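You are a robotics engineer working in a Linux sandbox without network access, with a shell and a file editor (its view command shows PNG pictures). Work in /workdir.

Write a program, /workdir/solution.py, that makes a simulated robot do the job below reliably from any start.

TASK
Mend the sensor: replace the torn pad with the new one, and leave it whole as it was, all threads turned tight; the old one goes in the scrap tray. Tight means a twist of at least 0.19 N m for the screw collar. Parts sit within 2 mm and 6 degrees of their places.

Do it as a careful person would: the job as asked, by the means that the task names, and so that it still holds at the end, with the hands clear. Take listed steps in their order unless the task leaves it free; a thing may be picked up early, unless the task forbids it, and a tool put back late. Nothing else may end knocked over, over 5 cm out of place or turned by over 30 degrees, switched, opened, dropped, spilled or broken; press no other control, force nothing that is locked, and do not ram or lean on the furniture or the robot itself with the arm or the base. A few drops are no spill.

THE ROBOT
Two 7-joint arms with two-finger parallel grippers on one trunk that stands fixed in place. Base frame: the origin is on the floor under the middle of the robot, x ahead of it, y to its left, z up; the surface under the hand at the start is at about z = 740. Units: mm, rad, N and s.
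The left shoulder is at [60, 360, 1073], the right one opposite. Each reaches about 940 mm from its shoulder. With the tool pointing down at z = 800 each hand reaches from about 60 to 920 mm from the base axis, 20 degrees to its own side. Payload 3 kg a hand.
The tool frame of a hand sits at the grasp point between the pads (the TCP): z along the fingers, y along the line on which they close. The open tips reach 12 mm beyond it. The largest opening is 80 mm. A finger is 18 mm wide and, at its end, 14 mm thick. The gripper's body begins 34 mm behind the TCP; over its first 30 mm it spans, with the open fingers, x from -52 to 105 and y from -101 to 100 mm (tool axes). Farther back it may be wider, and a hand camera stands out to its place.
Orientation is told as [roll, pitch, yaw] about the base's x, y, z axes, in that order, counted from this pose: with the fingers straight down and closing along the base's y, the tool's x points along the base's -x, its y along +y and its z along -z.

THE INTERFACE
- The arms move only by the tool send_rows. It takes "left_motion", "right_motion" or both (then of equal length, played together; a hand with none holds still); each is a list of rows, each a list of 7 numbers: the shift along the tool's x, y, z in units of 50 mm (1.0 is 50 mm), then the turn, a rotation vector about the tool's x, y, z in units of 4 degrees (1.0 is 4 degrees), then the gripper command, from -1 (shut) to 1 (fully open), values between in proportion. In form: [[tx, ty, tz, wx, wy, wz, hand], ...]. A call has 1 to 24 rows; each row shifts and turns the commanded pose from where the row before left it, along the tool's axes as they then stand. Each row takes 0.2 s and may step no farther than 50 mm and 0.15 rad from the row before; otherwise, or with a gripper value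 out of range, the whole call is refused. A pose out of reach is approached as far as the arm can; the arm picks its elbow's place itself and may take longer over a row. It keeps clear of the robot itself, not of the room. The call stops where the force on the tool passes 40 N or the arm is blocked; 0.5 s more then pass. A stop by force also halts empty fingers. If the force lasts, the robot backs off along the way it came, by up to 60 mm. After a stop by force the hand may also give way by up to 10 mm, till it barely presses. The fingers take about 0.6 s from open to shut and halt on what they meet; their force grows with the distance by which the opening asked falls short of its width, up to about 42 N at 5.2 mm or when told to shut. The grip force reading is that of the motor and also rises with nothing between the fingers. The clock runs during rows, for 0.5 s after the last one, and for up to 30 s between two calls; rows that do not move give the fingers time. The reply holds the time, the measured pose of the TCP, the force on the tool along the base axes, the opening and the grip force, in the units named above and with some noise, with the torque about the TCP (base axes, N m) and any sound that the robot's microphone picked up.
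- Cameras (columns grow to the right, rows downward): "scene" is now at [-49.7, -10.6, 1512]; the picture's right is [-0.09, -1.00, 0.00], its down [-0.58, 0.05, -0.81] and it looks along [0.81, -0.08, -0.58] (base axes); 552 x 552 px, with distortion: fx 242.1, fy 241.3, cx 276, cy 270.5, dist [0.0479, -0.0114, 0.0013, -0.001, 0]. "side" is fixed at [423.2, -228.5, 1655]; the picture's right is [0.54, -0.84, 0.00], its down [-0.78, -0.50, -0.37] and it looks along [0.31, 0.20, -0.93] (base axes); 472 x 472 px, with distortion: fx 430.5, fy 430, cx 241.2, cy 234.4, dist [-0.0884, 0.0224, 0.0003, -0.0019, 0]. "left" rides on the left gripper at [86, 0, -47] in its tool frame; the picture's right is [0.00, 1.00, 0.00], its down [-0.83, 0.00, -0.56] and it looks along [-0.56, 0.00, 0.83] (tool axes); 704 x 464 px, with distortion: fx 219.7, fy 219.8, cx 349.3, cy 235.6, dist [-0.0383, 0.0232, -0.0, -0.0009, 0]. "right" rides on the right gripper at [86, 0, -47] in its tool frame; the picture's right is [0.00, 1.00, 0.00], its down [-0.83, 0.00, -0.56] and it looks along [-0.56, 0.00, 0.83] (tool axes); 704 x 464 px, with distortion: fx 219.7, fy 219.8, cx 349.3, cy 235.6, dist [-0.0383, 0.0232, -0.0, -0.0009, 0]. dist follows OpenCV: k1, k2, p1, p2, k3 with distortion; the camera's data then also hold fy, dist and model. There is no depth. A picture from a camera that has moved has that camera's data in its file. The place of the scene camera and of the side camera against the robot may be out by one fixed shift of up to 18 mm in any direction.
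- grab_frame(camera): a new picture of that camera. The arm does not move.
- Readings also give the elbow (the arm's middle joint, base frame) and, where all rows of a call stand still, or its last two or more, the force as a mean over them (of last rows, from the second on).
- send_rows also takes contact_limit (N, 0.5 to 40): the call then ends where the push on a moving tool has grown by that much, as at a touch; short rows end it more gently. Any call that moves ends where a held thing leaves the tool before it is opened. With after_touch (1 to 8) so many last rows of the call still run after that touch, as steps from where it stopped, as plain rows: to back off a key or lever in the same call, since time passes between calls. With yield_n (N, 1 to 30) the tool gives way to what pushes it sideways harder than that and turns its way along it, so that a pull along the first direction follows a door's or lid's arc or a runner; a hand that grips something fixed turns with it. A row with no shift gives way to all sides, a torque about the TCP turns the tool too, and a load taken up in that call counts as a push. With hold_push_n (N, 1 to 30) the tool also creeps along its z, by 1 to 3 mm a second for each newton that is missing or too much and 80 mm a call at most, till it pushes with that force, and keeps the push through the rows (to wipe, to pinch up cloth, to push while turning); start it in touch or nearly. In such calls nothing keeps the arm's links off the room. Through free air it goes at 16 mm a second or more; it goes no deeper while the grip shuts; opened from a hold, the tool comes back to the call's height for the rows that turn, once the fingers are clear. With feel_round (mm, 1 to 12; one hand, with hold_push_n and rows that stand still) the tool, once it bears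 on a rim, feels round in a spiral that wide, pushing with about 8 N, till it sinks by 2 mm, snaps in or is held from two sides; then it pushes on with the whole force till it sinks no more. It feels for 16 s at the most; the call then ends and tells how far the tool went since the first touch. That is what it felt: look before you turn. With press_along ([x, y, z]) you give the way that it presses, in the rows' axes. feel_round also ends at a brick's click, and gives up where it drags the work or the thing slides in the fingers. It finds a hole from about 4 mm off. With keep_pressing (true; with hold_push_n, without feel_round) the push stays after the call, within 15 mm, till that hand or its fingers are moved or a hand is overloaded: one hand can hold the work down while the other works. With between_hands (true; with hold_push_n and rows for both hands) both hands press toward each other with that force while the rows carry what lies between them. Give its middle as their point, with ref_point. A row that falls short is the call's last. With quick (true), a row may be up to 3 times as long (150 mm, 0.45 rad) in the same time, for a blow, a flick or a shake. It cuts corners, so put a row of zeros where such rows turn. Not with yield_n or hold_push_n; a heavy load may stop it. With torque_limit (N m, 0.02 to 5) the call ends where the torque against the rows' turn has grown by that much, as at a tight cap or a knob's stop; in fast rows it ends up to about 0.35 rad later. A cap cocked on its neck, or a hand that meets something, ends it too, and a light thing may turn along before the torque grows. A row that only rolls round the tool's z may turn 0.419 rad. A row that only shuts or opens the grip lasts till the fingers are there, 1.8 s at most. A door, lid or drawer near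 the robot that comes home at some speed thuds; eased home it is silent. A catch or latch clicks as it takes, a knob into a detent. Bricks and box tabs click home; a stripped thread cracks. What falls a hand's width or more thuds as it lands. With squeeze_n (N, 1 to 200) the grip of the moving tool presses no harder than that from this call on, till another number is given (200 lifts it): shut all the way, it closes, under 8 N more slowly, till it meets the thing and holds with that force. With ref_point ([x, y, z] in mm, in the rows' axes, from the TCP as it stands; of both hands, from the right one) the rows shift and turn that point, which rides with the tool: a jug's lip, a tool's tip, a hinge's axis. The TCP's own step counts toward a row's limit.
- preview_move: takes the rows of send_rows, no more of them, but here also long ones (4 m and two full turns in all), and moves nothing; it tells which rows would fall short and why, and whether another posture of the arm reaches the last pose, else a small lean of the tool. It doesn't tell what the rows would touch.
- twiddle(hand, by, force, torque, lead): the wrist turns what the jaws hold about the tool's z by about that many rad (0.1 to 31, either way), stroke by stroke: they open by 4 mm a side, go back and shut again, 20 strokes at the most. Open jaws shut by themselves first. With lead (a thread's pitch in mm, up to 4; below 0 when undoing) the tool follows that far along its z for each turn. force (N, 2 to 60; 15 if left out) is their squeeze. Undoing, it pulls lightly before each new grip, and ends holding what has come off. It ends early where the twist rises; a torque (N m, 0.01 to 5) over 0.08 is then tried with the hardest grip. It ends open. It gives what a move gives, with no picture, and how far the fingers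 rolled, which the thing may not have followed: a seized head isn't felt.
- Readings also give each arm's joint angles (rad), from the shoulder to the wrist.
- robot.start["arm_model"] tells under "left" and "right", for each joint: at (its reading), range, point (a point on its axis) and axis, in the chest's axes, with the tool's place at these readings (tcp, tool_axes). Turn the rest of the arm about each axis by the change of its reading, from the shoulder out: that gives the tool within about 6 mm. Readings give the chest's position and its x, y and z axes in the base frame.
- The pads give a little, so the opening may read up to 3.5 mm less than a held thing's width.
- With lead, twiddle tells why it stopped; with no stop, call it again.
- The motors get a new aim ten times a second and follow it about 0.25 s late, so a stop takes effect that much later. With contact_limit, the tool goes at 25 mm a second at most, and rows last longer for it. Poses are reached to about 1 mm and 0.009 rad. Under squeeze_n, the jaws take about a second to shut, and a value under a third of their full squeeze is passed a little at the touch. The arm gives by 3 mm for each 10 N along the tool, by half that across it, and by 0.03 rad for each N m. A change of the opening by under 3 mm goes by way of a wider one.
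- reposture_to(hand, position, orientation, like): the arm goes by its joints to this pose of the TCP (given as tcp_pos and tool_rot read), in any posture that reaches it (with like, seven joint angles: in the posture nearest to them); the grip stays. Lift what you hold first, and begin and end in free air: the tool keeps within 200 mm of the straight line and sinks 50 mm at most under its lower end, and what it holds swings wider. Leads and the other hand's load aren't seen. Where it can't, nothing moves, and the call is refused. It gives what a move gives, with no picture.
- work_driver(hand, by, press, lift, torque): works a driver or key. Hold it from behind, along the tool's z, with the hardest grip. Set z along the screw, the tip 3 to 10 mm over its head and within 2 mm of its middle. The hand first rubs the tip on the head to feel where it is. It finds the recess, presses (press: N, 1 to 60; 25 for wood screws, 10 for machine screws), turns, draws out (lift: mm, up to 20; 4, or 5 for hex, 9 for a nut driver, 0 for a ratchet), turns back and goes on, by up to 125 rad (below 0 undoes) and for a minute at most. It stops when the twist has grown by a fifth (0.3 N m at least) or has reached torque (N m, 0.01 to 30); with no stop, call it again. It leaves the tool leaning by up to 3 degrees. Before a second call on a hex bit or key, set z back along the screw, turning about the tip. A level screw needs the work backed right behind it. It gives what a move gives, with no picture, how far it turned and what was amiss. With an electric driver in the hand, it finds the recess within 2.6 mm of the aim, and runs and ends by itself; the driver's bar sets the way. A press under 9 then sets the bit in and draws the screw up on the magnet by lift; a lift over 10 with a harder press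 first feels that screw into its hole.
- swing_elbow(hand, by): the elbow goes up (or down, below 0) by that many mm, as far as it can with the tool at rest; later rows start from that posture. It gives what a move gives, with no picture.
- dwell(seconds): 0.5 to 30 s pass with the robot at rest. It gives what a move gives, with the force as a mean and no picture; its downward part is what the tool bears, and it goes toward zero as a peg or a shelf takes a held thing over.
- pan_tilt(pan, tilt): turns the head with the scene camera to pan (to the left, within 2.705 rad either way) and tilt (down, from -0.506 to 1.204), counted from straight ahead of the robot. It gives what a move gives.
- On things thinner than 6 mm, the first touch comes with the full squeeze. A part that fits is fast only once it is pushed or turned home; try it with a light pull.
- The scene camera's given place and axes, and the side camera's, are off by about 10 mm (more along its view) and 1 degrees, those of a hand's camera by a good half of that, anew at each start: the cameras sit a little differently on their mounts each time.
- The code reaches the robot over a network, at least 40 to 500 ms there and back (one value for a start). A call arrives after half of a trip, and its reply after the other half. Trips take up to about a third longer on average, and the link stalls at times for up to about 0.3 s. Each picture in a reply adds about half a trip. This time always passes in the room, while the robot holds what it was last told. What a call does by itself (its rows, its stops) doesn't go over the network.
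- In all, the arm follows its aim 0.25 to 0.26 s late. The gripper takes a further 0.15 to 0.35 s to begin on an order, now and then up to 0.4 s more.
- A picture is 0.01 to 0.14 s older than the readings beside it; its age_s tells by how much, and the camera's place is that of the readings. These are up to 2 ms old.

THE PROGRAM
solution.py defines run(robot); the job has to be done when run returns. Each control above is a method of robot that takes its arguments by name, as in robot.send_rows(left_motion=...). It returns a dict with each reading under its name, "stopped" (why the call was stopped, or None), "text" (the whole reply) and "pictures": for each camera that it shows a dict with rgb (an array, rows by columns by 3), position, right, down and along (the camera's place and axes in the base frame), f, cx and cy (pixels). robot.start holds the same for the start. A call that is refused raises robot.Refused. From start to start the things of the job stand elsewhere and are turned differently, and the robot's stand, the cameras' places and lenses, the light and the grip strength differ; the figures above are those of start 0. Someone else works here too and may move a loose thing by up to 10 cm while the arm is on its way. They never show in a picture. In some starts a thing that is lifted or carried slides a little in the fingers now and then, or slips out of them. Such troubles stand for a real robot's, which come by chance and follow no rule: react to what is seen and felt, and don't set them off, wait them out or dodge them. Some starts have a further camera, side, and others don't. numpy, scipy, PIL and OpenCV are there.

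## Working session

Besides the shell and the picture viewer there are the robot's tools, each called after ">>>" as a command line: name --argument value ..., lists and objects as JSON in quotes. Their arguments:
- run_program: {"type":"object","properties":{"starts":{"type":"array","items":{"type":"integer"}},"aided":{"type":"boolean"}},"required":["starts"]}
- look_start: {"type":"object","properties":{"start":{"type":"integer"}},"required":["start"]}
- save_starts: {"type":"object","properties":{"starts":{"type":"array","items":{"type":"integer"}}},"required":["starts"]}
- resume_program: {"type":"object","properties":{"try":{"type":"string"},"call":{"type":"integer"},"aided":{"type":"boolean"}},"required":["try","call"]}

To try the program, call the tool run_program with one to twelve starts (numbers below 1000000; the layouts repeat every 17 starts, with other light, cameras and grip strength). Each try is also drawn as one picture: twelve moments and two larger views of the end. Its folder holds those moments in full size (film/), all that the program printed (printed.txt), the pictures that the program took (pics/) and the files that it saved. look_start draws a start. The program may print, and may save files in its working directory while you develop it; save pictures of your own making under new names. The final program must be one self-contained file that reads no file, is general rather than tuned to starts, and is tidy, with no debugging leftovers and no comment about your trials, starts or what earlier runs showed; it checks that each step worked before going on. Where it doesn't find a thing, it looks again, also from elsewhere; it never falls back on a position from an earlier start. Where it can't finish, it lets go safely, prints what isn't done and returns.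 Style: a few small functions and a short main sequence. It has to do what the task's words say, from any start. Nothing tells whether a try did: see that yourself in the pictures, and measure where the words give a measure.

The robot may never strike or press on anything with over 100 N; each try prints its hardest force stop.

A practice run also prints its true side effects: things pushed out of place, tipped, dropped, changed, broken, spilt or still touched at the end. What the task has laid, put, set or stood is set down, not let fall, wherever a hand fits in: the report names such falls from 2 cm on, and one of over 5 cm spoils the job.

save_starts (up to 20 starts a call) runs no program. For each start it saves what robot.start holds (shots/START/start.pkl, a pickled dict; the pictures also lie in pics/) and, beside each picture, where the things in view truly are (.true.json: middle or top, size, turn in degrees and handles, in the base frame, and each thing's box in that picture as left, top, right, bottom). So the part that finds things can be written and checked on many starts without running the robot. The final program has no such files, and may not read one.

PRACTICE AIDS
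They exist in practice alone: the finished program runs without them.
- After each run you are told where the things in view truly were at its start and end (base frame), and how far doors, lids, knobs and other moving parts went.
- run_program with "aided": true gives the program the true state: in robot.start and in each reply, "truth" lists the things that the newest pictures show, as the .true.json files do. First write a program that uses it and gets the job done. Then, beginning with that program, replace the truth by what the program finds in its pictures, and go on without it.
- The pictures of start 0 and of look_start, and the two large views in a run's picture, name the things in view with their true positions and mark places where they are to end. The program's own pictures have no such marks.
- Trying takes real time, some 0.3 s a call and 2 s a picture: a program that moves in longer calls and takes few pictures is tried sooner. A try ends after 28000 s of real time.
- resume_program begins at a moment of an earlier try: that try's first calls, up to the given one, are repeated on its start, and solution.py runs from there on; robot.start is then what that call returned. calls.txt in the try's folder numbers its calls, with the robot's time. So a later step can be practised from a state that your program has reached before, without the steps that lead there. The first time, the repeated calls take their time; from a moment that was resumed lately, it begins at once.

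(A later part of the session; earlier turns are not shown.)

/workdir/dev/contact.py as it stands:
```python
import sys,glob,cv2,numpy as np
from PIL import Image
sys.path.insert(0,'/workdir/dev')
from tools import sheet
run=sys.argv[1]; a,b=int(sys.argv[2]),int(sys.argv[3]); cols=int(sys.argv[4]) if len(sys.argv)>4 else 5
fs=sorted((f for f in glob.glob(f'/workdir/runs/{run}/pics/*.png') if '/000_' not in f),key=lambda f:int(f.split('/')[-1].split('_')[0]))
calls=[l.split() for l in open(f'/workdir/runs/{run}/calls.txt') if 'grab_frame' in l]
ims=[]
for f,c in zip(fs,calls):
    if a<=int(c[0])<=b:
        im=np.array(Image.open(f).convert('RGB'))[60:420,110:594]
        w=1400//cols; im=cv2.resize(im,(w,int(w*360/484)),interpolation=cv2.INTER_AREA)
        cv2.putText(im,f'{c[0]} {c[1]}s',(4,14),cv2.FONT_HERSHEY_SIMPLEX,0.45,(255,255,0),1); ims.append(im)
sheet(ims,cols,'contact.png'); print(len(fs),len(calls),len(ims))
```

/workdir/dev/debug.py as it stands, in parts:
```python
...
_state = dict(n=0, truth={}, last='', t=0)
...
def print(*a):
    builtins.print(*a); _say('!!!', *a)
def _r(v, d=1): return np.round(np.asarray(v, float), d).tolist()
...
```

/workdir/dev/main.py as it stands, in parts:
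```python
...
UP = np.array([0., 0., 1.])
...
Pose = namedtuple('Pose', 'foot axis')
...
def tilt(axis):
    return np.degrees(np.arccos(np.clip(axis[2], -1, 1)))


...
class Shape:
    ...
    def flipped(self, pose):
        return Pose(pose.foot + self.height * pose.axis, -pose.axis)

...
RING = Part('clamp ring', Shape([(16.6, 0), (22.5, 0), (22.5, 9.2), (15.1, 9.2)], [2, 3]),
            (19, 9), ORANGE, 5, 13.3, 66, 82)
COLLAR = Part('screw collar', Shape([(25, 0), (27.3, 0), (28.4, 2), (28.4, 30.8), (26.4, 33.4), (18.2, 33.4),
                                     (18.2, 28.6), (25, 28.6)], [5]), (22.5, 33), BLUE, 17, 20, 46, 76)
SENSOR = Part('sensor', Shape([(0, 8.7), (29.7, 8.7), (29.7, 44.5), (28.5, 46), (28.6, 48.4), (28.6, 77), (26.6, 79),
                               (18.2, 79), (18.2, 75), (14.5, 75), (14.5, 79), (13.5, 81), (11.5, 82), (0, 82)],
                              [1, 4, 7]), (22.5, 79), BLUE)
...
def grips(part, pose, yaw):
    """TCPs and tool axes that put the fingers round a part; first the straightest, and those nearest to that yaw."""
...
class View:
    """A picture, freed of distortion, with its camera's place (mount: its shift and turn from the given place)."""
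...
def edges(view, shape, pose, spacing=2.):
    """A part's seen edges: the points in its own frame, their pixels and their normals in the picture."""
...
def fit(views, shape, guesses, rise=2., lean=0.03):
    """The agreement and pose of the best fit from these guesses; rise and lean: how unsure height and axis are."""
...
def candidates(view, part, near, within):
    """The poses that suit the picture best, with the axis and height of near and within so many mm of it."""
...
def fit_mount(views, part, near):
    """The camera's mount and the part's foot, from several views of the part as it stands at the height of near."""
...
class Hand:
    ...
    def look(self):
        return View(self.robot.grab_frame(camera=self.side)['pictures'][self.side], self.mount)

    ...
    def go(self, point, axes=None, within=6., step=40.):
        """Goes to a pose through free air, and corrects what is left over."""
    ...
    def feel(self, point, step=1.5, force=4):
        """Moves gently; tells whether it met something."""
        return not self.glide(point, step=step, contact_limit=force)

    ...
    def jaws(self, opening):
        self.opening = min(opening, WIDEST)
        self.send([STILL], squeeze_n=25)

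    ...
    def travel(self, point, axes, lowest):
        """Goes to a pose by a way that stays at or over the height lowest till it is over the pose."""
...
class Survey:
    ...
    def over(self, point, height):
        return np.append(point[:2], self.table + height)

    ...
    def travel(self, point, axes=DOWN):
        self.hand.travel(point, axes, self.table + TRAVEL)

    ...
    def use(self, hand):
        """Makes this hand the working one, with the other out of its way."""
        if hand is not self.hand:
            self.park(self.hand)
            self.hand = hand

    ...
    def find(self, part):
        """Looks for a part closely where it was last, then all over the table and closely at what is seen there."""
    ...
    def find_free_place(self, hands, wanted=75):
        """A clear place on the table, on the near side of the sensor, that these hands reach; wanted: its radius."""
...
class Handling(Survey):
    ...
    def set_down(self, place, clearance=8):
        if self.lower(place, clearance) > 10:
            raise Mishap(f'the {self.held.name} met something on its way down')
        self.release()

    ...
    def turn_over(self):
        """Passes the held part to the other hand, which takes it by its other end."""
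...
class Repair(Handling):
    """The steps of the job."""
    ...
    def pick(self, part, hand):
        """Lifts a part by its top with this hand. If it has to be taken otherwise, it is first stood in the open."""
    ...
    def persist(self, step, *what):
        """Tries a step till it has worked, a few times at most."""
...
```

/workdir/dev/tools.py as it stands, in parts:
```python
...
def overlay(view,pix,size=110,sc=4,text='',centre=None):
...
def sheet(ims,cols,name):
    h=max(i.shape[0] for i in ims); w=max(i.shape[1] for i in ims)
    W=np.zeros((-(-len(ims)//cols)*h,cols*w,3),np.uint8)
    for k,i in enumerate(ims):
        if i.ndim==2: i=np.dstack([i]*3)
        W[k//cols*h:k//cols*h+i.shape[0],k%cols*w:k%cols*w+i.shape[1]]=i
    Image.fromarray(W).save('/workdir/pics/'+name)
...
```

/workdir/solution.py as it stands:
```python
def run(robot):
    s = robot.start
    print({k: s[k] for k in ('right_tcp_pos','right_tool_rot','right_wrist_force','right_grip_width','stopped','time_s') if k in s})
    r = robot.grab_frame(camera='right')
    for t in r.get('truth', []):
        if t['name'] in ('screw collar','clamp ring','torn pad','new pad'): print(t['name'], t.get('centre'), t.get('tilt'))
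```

>>> resume_program --try "032_start133" --call 68 --aided true

```text
start 133: the program ran to its end; ended at 132 s after 1 calls; force stops 0; side effects: ts collar is still touched; picture: runs/035_start133/film.png
truly, at the start (base frame, mm): new pad middle [673.0, -198.0, 755.0], turned -14.0 degrees; clamp ring middle [670.0, 50.0, 810.0], turned -90.0 degrees; screw collar middle [670.0, 50.0, 802.0], turned -90.0 degrees; torn pad middle [670.0, 50.0, 807.0], turned -90.0 degrees; scrap top [613.0, 233.0, 744.0], turned -116.0 degrees; scrap tray middle [613.0, 233.0, 754.0], turned -116.0 degrees; spares dish middle [552.0, -77.0, 747.0], turned -73.0 degrees; cradle bracket middle [430.0, -10.0, 760.0], turned 91.0 degrees
truly, at the end (base frame, mm): new pad middle [673.0, -198.0, 755.0], turned -14.0 degrees; clamp ring middle [670.0, 50.0, 810.0], turned -90.0 degrees; screw collar middle [670.0, 50.0, 835.0], turned -52.0 degrees; torn pad middle [670.0, 50.0, 807.0], turned -90.0 degrees; scrap top [613.0, 233.0, 744.0], turned -116.0 degrees; spares dish middle [552.0, -77.0, 747.0], turned -73.0 degrees; scrap tray middle [613.0, 233.0, 754.0], turned -116.0 degrees; touch sensor leaflet middle [912.0, 69.0, 873.0], turned -87.0 degrees; cradle bracket middle [430.0, -10.0, 760.0], turned 91.0 degrees
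{'right_tcp_pos': [670.0, 49.6, 859.4], 'right_tool_rot': [-0.003, 0.0, 1.567], 'right_wrist_force': [-0.2, -0.1, -0.8], 'right_grip_width': 57.1, 'stopped': None, 'time_s': 131.5}
new pad [673.0, -198.0, 755.0] 0
clamp ring [670.0, 50.0, 810.0] 0
screw collar [670.0, 50.0, 835.0] 0
torn pad [670.0, 50.0, 807.0] 0
```

>>> resume_program --try "032_start133" --call 69 --aided true

```text
start 133: the program ran to its end; ended at 135 s after 1 calls; force stops 0; side effects: ts collar is still touched; picture: runs/036_start133/film.png
truly, at the start (base frame, mm): new pad middle [673.0, -198.0, 755.0], turned -14.0 degrees; clamp ring middle [670.0, 50.0, 810.0], turned -90.0 degrees; screw collar middle [670.0, 50.0, 802.0], turned -90.0 degrees; torn pad middle [670.0, 50.0, 807.0], turned -90.0 degrees; scrap top [613.0, 233.0, 744.0], turned -116.0 degrees; scrap tray middle [613.0, 233.0, 754.0], turned -116.0 degrees; spares dish middle [552.0, -77.0, 747.0], turned -73.0 degrees; cradle bracket middle [430.0, -10.0, 760.0], turned 91.0 degrees
truly, at the end (base frame, mm): new pad middle [673.0, -198.0, 755.0], turned -14.0 degrees; clamp ring middle [595.0, 60.0, 744.0], turned -93.0 degrees; screw collar middle [550.0, 61.0, 838.0], turned -141.0 degrees; torn pad middle [658.0, 53.0, 811.0], turned -97.0 degrees; scrap top [613.0, 233.0, 744.0], turned -116.0 degrees; cradle bracket middle [430.0, -10.0, 760.0], turned 91.0 degrees; spares dish middle [552.0, -77.0, 747.0], turned -73.0 degrees; scrap tray middle [613.0, 233.0, 754.0], turned -116.0 degrees; touch sensor leaflet middle [912.0, 69.0, 873.0], turned -87.0 degrees
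{'right_tcp_pos': [546.0, 61.8, 859.9], 'right_tool_rot': [0.0, 0.002, 0.001], 'right_wrist_force': [0.2, -0.1, -0.9], 'right_grip_width': 56.5, 'stopped': None, 'time_s': 135.0}
new pad [673.0, -198.0, 755.0] 0
clamp ring [595.0, 60.0, 744.0] 180
screw collar [550.0, 61.0, 838.0] 25
torn pad [658.0, 53.0, 811.0] 90
```

>>> resume_program --try "032_start133" --call 72 --aided true

```text
start 133: the program ran to its end; ended at 139 s after 1 calls; force stops 0; side effects: ts collar is still touched; picture: runs/037_start133/film.png
truly, at the start (base frame, mm): new pad middle [673.0, -198.0, 755.0], turned -14.0 degrees; clamp ring middle [670.0, 50.0, 810.0], turned -90.0 degrees; screw collar middle [670.0, 50.0, 802.0], turned -90.0 degrees; torn pad middle [670.0, 50.0, 807.0], turned -90.0 degrees; scrap top [613.0, 233.0, 744.0], turned -116.0 degrees; scrap tray middle [613.0, 233.0, 754.0], turned -116.0 degrees; spares dish middle [552.0, -77.0, 747.0], turned -73.0 degrees; cradle bracket middle [430.0, -10.0, 760.0], turned 91.0 degrees
truly, at the end (base frame, mm): new pad middle [673.0, -198.0, 755.0], turned -14.0 degrees; clamp ring middle [595.0, 60.0, 744.0], turned -93.0 degrees; screw collar middle [548.0, 62.0, 761.0], turned -145.0 degrees; torn pad middle [658.0, 53.0, 811.0], turned -97.0 degrees; scrap top [613.0, 233.0, 744.0], turned -116.0 degrees; cradle bracket middle [430.0, -10.0, 760.0], turned 91.0 degrees; spares dish middle [552.0, -77.0, 747.0], turned -73.0 degrees; scrap tray middle [613.0, 233.0, 754.0], turned -116.0 degrees; touch sensor leaflet middle [912.0, 69.0, 873.0], turned -87.0 degrees
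{'right_tcp_pos': [546.4, 62.6, 781.3], 'right_tool_rot': [0.0, 0.002, 0.003], 'right_wrist_force': [-0.4, -0.2, 0.0], 'right_grip_width': 56.7, 'stopped': None, 'time_s': 139.0}
new pad [673.0, -198.0, 755.0] 0
clamp ring [595.0, 60.0, 744.0] 180
screw collar [548.0, 62.0, 761.0] 10
torn pad [658.0, 53.0, 811.0] 90
```

```bash
cd /workdir && cp dev/main.py dev/main_032.py && cat dev/ed.py && cat dev/test_drop.py && python3 - <<'E'
import sys,time,glob,json; sys.path.insert(0,'dev')
import numpy as np
from PIL import Image
from main import *
def pics(run):
    fs=sorted((f for f in glob.glob(f'/workdir/runs/{run}/pics/*.png') if '/000_' not in f),key=lambda f:int(f.split('/')[-1].split('_')[0]))
    calls=[int(l.split()[0]) for l in open(f'/workdir/runs/{run}/calls.txt') if 'grab_frame' in l]
    return dict(zip(calls,fs))
def load(f):
    d=json.load(open(f[:-4]+'.json')); d['rgb']=np.array(Image.open(f).convert('RGB')); return d
P=pics('032_start133'); print(list(P))
ks=list(P)[2:6]
views=[View(load(P[k]),np.zeros(6)) for k in ks]
print(ks, fit_mount(views,SENSOR,np.array([670,50,740.])))
E
```

```text
class Ed:
    def __init__(s,f='/workdir/dev/main.py'): s.f=f; s.s=open(f).read()
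    def rep(s,a,b):
        assert s.s.count(a)==1,(s.s.count(a),a); s.s=s.s.replace(a,b)
    def between(s,a,b,new):
        assert s.s.count(a)==1,(s.s.count(a),a); i=s.s.index(a); j=s.s.index(b,i+len(a)); s.s=s.s[:i]+new+s.s[j:]
    def save(s): open(s.f,'w').write(s.s)

def _run(robot):
    rng = np.random.default_rng(int(np.asarray(robot.start['pictures']['scene']['rgb']).sum()))
    b = Repair(robot)
    def _drop(part):
        b.fallen = b.fallen or part.name in dropped
        b.pick(part, b.hands[0])
        place = b.find_free_place(b.hands, 120)
        kind = rng.choice(['tilt', 'near', 'near', 'flip', 'near'])
        print('TEST drop', part.name, kind)
        if kind == 'flip':
            b.hold = part.shape.flipped(b.hold); b.turn_over(); b.set_down(place, 30); b.use(b.hands[0])
        else:
            if kind == 'near':
                a = rng.uniform(0, 2 * np.pi); place = b.sensor + rng.uniform(12, 70) * np.array([np.cos(a), np.sin(a), 0])
                place[:2] += unit(place[:2] - b.hand.shoulder[:2]) * min(b.hand.spare_reach(b.over(place, 120)) - 5, 0)
                b.travel(b.over(place, 120))
            else:
                b.travel(b.over(place, 120), tool_axes(rng.uniform(-85, -50), rng.uniform(50, 62)))
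                b.hand.feel(b.over(place, 100), step=5)
            b.hand.jaws(80); b.hand.send([STILL] * 5); b.held = None
            b.hand.go(b.over(place, 150)); b.travel(b.over(place, 150))
            b.poses[part] = Pose(b.over(place, 0), UP)
        dropped.add(part.name)
    def _put(part):
        b.fallen = True; b.put_on(part)
    dropped = set()
    try:
        b.persist(b.find_sensor); b.persist(b.set_aside, COLLAR); b.persist(b.set_aside, RING); b.persist(b.scrap, TORN_PAD)
        for part in (NEW_PAD, RING, COLLAR):
            b.use(b.hands[0])
            b.persist(_drop, part); b.persist(_put, part)
            print('TEST ok', part.name)
    except Mishap as m:
        print('TEST FAILED', m); b.let_go()
[3, 5, 7, 10, 12, 14, 21, 23, 25, 75, 82, 84, 86, 90, 92, 105, 107, 109, 111, 113, 115, 117, 121, 123, 129, 141, 143, 147, 149, 155, 180, 182, 186, 188, 194, 220, 222, 226, 228, 234, 261, 263, 267, 269, 281, 283, 285, 287, 289, 291, 293, 295, 297, 299, 301, 303, 305, 307, 309, 311, 313, 315, 320, 322, 324, 326, 328, 330, 332, 334, 336, 338, 340, 342, 344, 346, 348, 350, 355, 357, 359, 361, 363, 365, 367, 369, 371, 373, 375, 377, 379, 381, 383, 385, 390, 392, 394, 396, 398, 400, 402, 404, 406, 408, 410, 412, 414, 416, 418, 420, 425, 427, 429, 431, 433, 435, 437, 439, 441, 443, 445, 447, 449, 451, 453, 455, 460, 462, 464, 466, 468, 470, 472, 474, 476, 478, 480, 482, 484, 486, 488, 490]
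[7, 10, 12, 14] (array([-1.83345556e+00,  3.75880834e-01,  9.34992799e+00, -5.56623183e-03,
        4.74750054e-04, -4.37451326e-03]), array([670.58668219,  49.56854315, 740.        ]))
```

```bash
cd /workdir && python3 dev/contact.py 032_start133 140 290 6
```

```text
142 142 24
```

View /workdir/pics/contact.png

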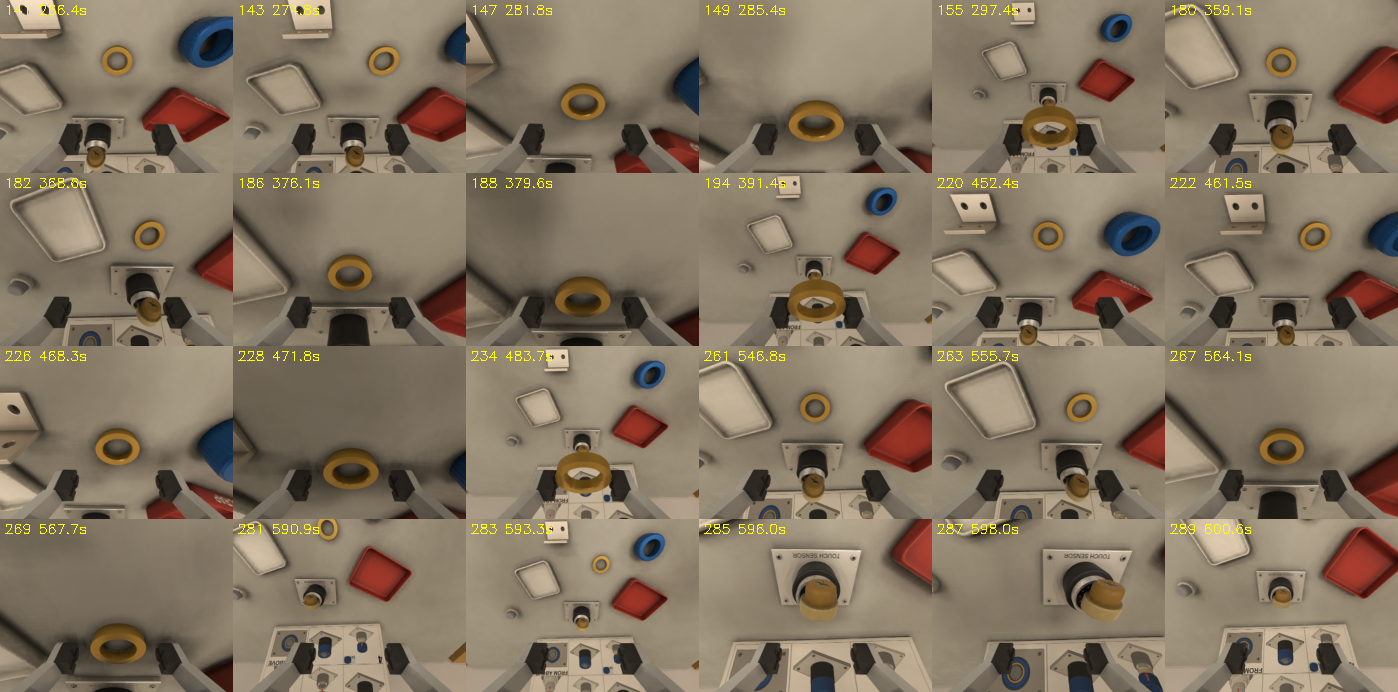

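```bash
cd /workdir && cat > dev/runs.py <<'E'
import glob,json,numpy as np
from PIL import Image
def pics(run):
    fs=sorted((f for f in glob.glob(f'/workdir/runs/{run}/pics/*.png') if '/000_' not in f),key=lambda f:int(f.split('/')[-1].split('_')[0]))
    calls=[int(l.split()[0]) for l in open(f'/workdir/runs/{run}/calls.txt') if 'grab_frame' in l]
    assert len(fs)==len(calls)
    return dict(zip(calls,fs))
def load(f):
    d=json.load(open(f[:-4]+'.json')); d['rgb']=np.array(Image.open(f).convert('RGB')); return d
E
python3 - <<'E'
import sys; sys.path.insert(0,'dev')
from main import *
from runs import *
from tools import overlay, sheet
P=pics('032_start133')
mount=np.array([-1.83345556e+00,3.75880834e-01,9.34992799e+00,-5.56623183e-03,4.74750054e-04,-4.37451326e-03])
ims=[]
for a,b in ((121,123),(147,149),(186,188),(226,228),(267,269)):
    vs=[View(load(P[k]),mount) for k in (a,b)]
    near=vs[1].eye+[86,0,0]; near[2]=740
    g=candidates(vs[1],RING,Pose(near,UP),20)[0]
    for views in (vs[:1],vs):
        r=[fit(views,RING.shape,[p],rise=1.5) for p in (g,RING.shape.flipped(g))]
        print(a,len(views),[(round(s,3),np.round(p.foot,1),round(tilt(p.axis),1)) for s,p in r])
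    for s,p in r:
        ims.append(overlay(vs[1],edges(vs[1],RING.shape,p)[1],size=115,sc=3,text=f'{b} {s:.3f} {tilt(p.axis):.0f}'))
    ims.append(overlay(vs[1],np.zeros((0,2)),size=115,sc=3,centre=edges(vs[1],RING.shape,p)[1].mean(0)))
sheet([ims[3*j+i] for i in range(3) for j in range(1,5)],4,'ring.png')
E
```

```text
121 1 [(0.952, array([597.1,  59.1, 739.5]), np.float64(1.0)), (0.933, array([596.4,  59.3, 749.2]), np.float64(179.5))]
121 2 [(0.884, array([597.2,  59.2, 739.7]), np.float64(0.1)), (0.911, array([597.4,  59.1, 749. ]), np.float64(179.8))]
147 1 [(0.965, array([489.6,  91.3, 740. ]), np.float64(0.4)), (0.937, array([488.8,  91.3, 749.2]), np.float64(180.0))]
147 2 [(0.93, array([489.5,  91.3, 740.2]), np.float64(0.2)), (0.938, array([489.7,  91.3, 749.5]), np.float64(179.8))]
186 1 [(0.971, array([565.6,  49.7, 739.9]), np.float64(0.3)), (0.937, array([565.6,  49.6, 749.2]), np.float64(180.0))]
186 2 [(0.928, array([565.7,  49.7, 739.8]), np.float64(0.3)), (0.91, array([566. ,  49.7, 748.9]), np.float64(179.9))]
226 1 [(0.968, array([467.4,  91.1, 740.1]), np.float64(0.3)), (0.942, array([466.8,  91.3, 749.2]), np.float64(180.0))]
226 2 [(0.943, array([467.6,  91.2, 740. ]), np.float64(0.4)), (0.937, array([467.6,  91.2, 749.3]), np.float64(179.9))]
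267 1 [(0.974, array([554.5,  53.4, 739.9]), np.float64(0.3)), (0.943, array([554.6,  53.4, 749.1]), np.float64(179.8))]
267 2 [(0.951, array([554.2,  53.3, 740.2]), np.float64(0.0)), (0.923, array([555. ,  53.4, 749.3]), np.float64(179.8))]
```

View /workdir/pics/ring.png

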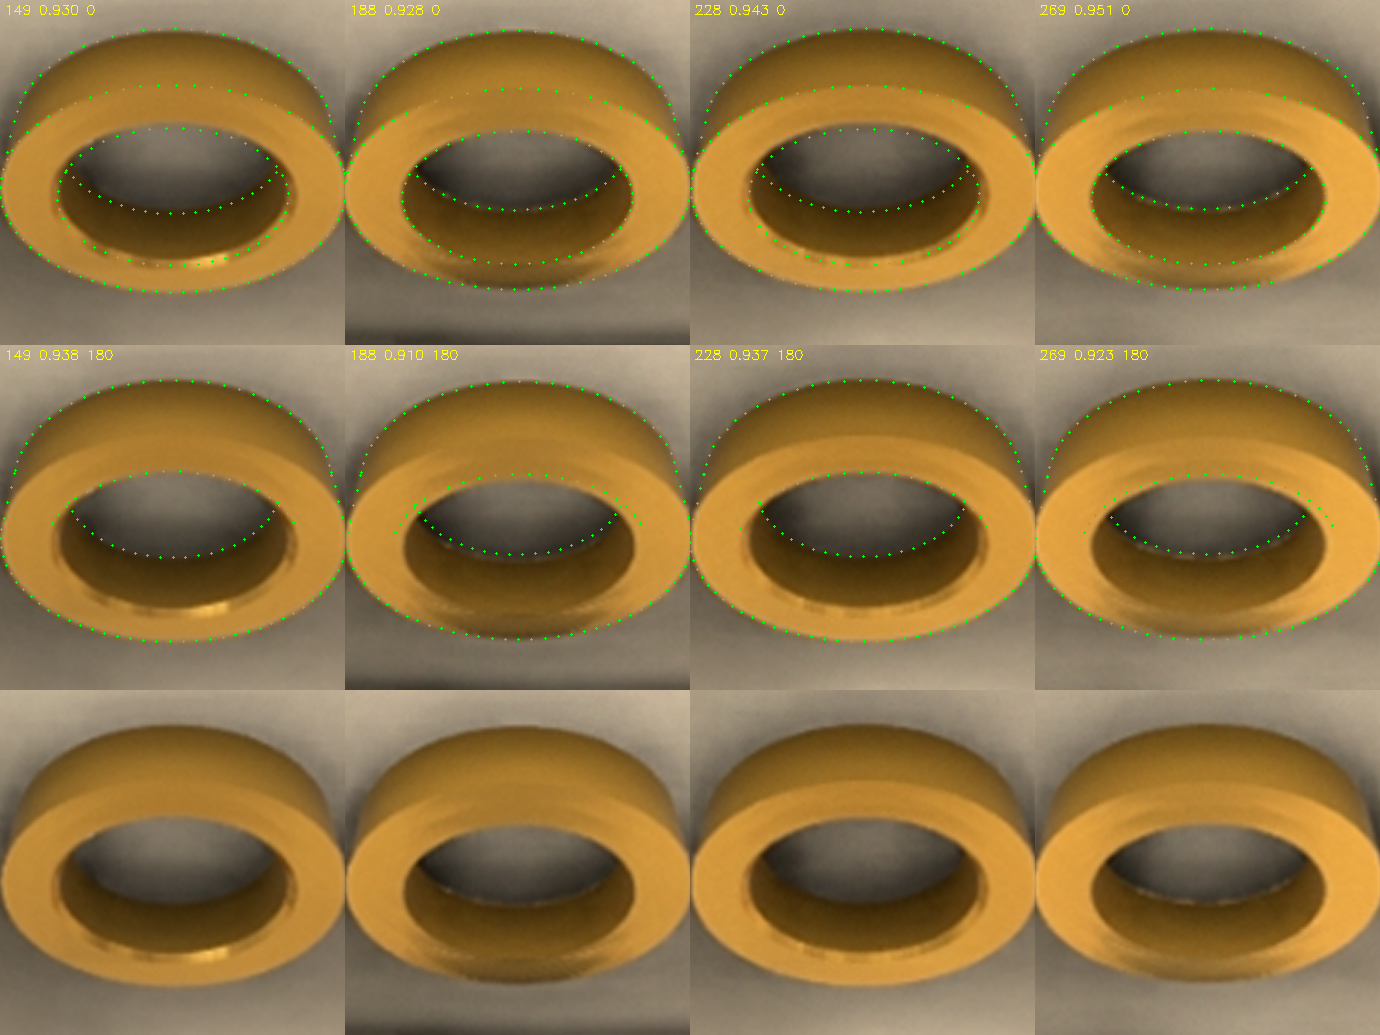

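```bash
cd /workdir && cat > dev/test_flip.py <<'E'

def _run(robot):
    b = Repair(robot)
    def _looks(tag):
        pose = b.find(RING)
        for yaw in (0, 45, -45, 90):
            point, axes = grips(RING, pose, yaw)[0]
            b.hand.jaws(67); b.travel(point + 34 * UP, axes); b.hand.look()
            b.hand.feel(point + 5 * UP, step=3); b.hand.look()
            print('LOOK', tag, _state['n'], _r(pose.foot, 2), _r(pose.axis, 3), b.hand.side, _r(b.hand.mount, 5))
            b.hand.go(point + 34 * UP)
        b.hand.go(b.over(b.hand.at, 120))
    b.persist(b.find_sensor); b.persist(b.set_aside, COLLAR)
    b.pick(RING, b.hands[0]); b.set_down(b.find_free_place(b.hands, 120))
    _looks('up')
    b.pick(RING, b.hands[0]); place = b.find_free_place(b.hands, 120)
    b.hold = RING.shape.flipped(b.hold); b.turn_over(); b.set_down(place, 30); b.use(b.hands[0])
    _looks('down')
E
cat dev/main.py dev/debug.py dev/test_flip.py > solution.py
```

```text
(no output)
```

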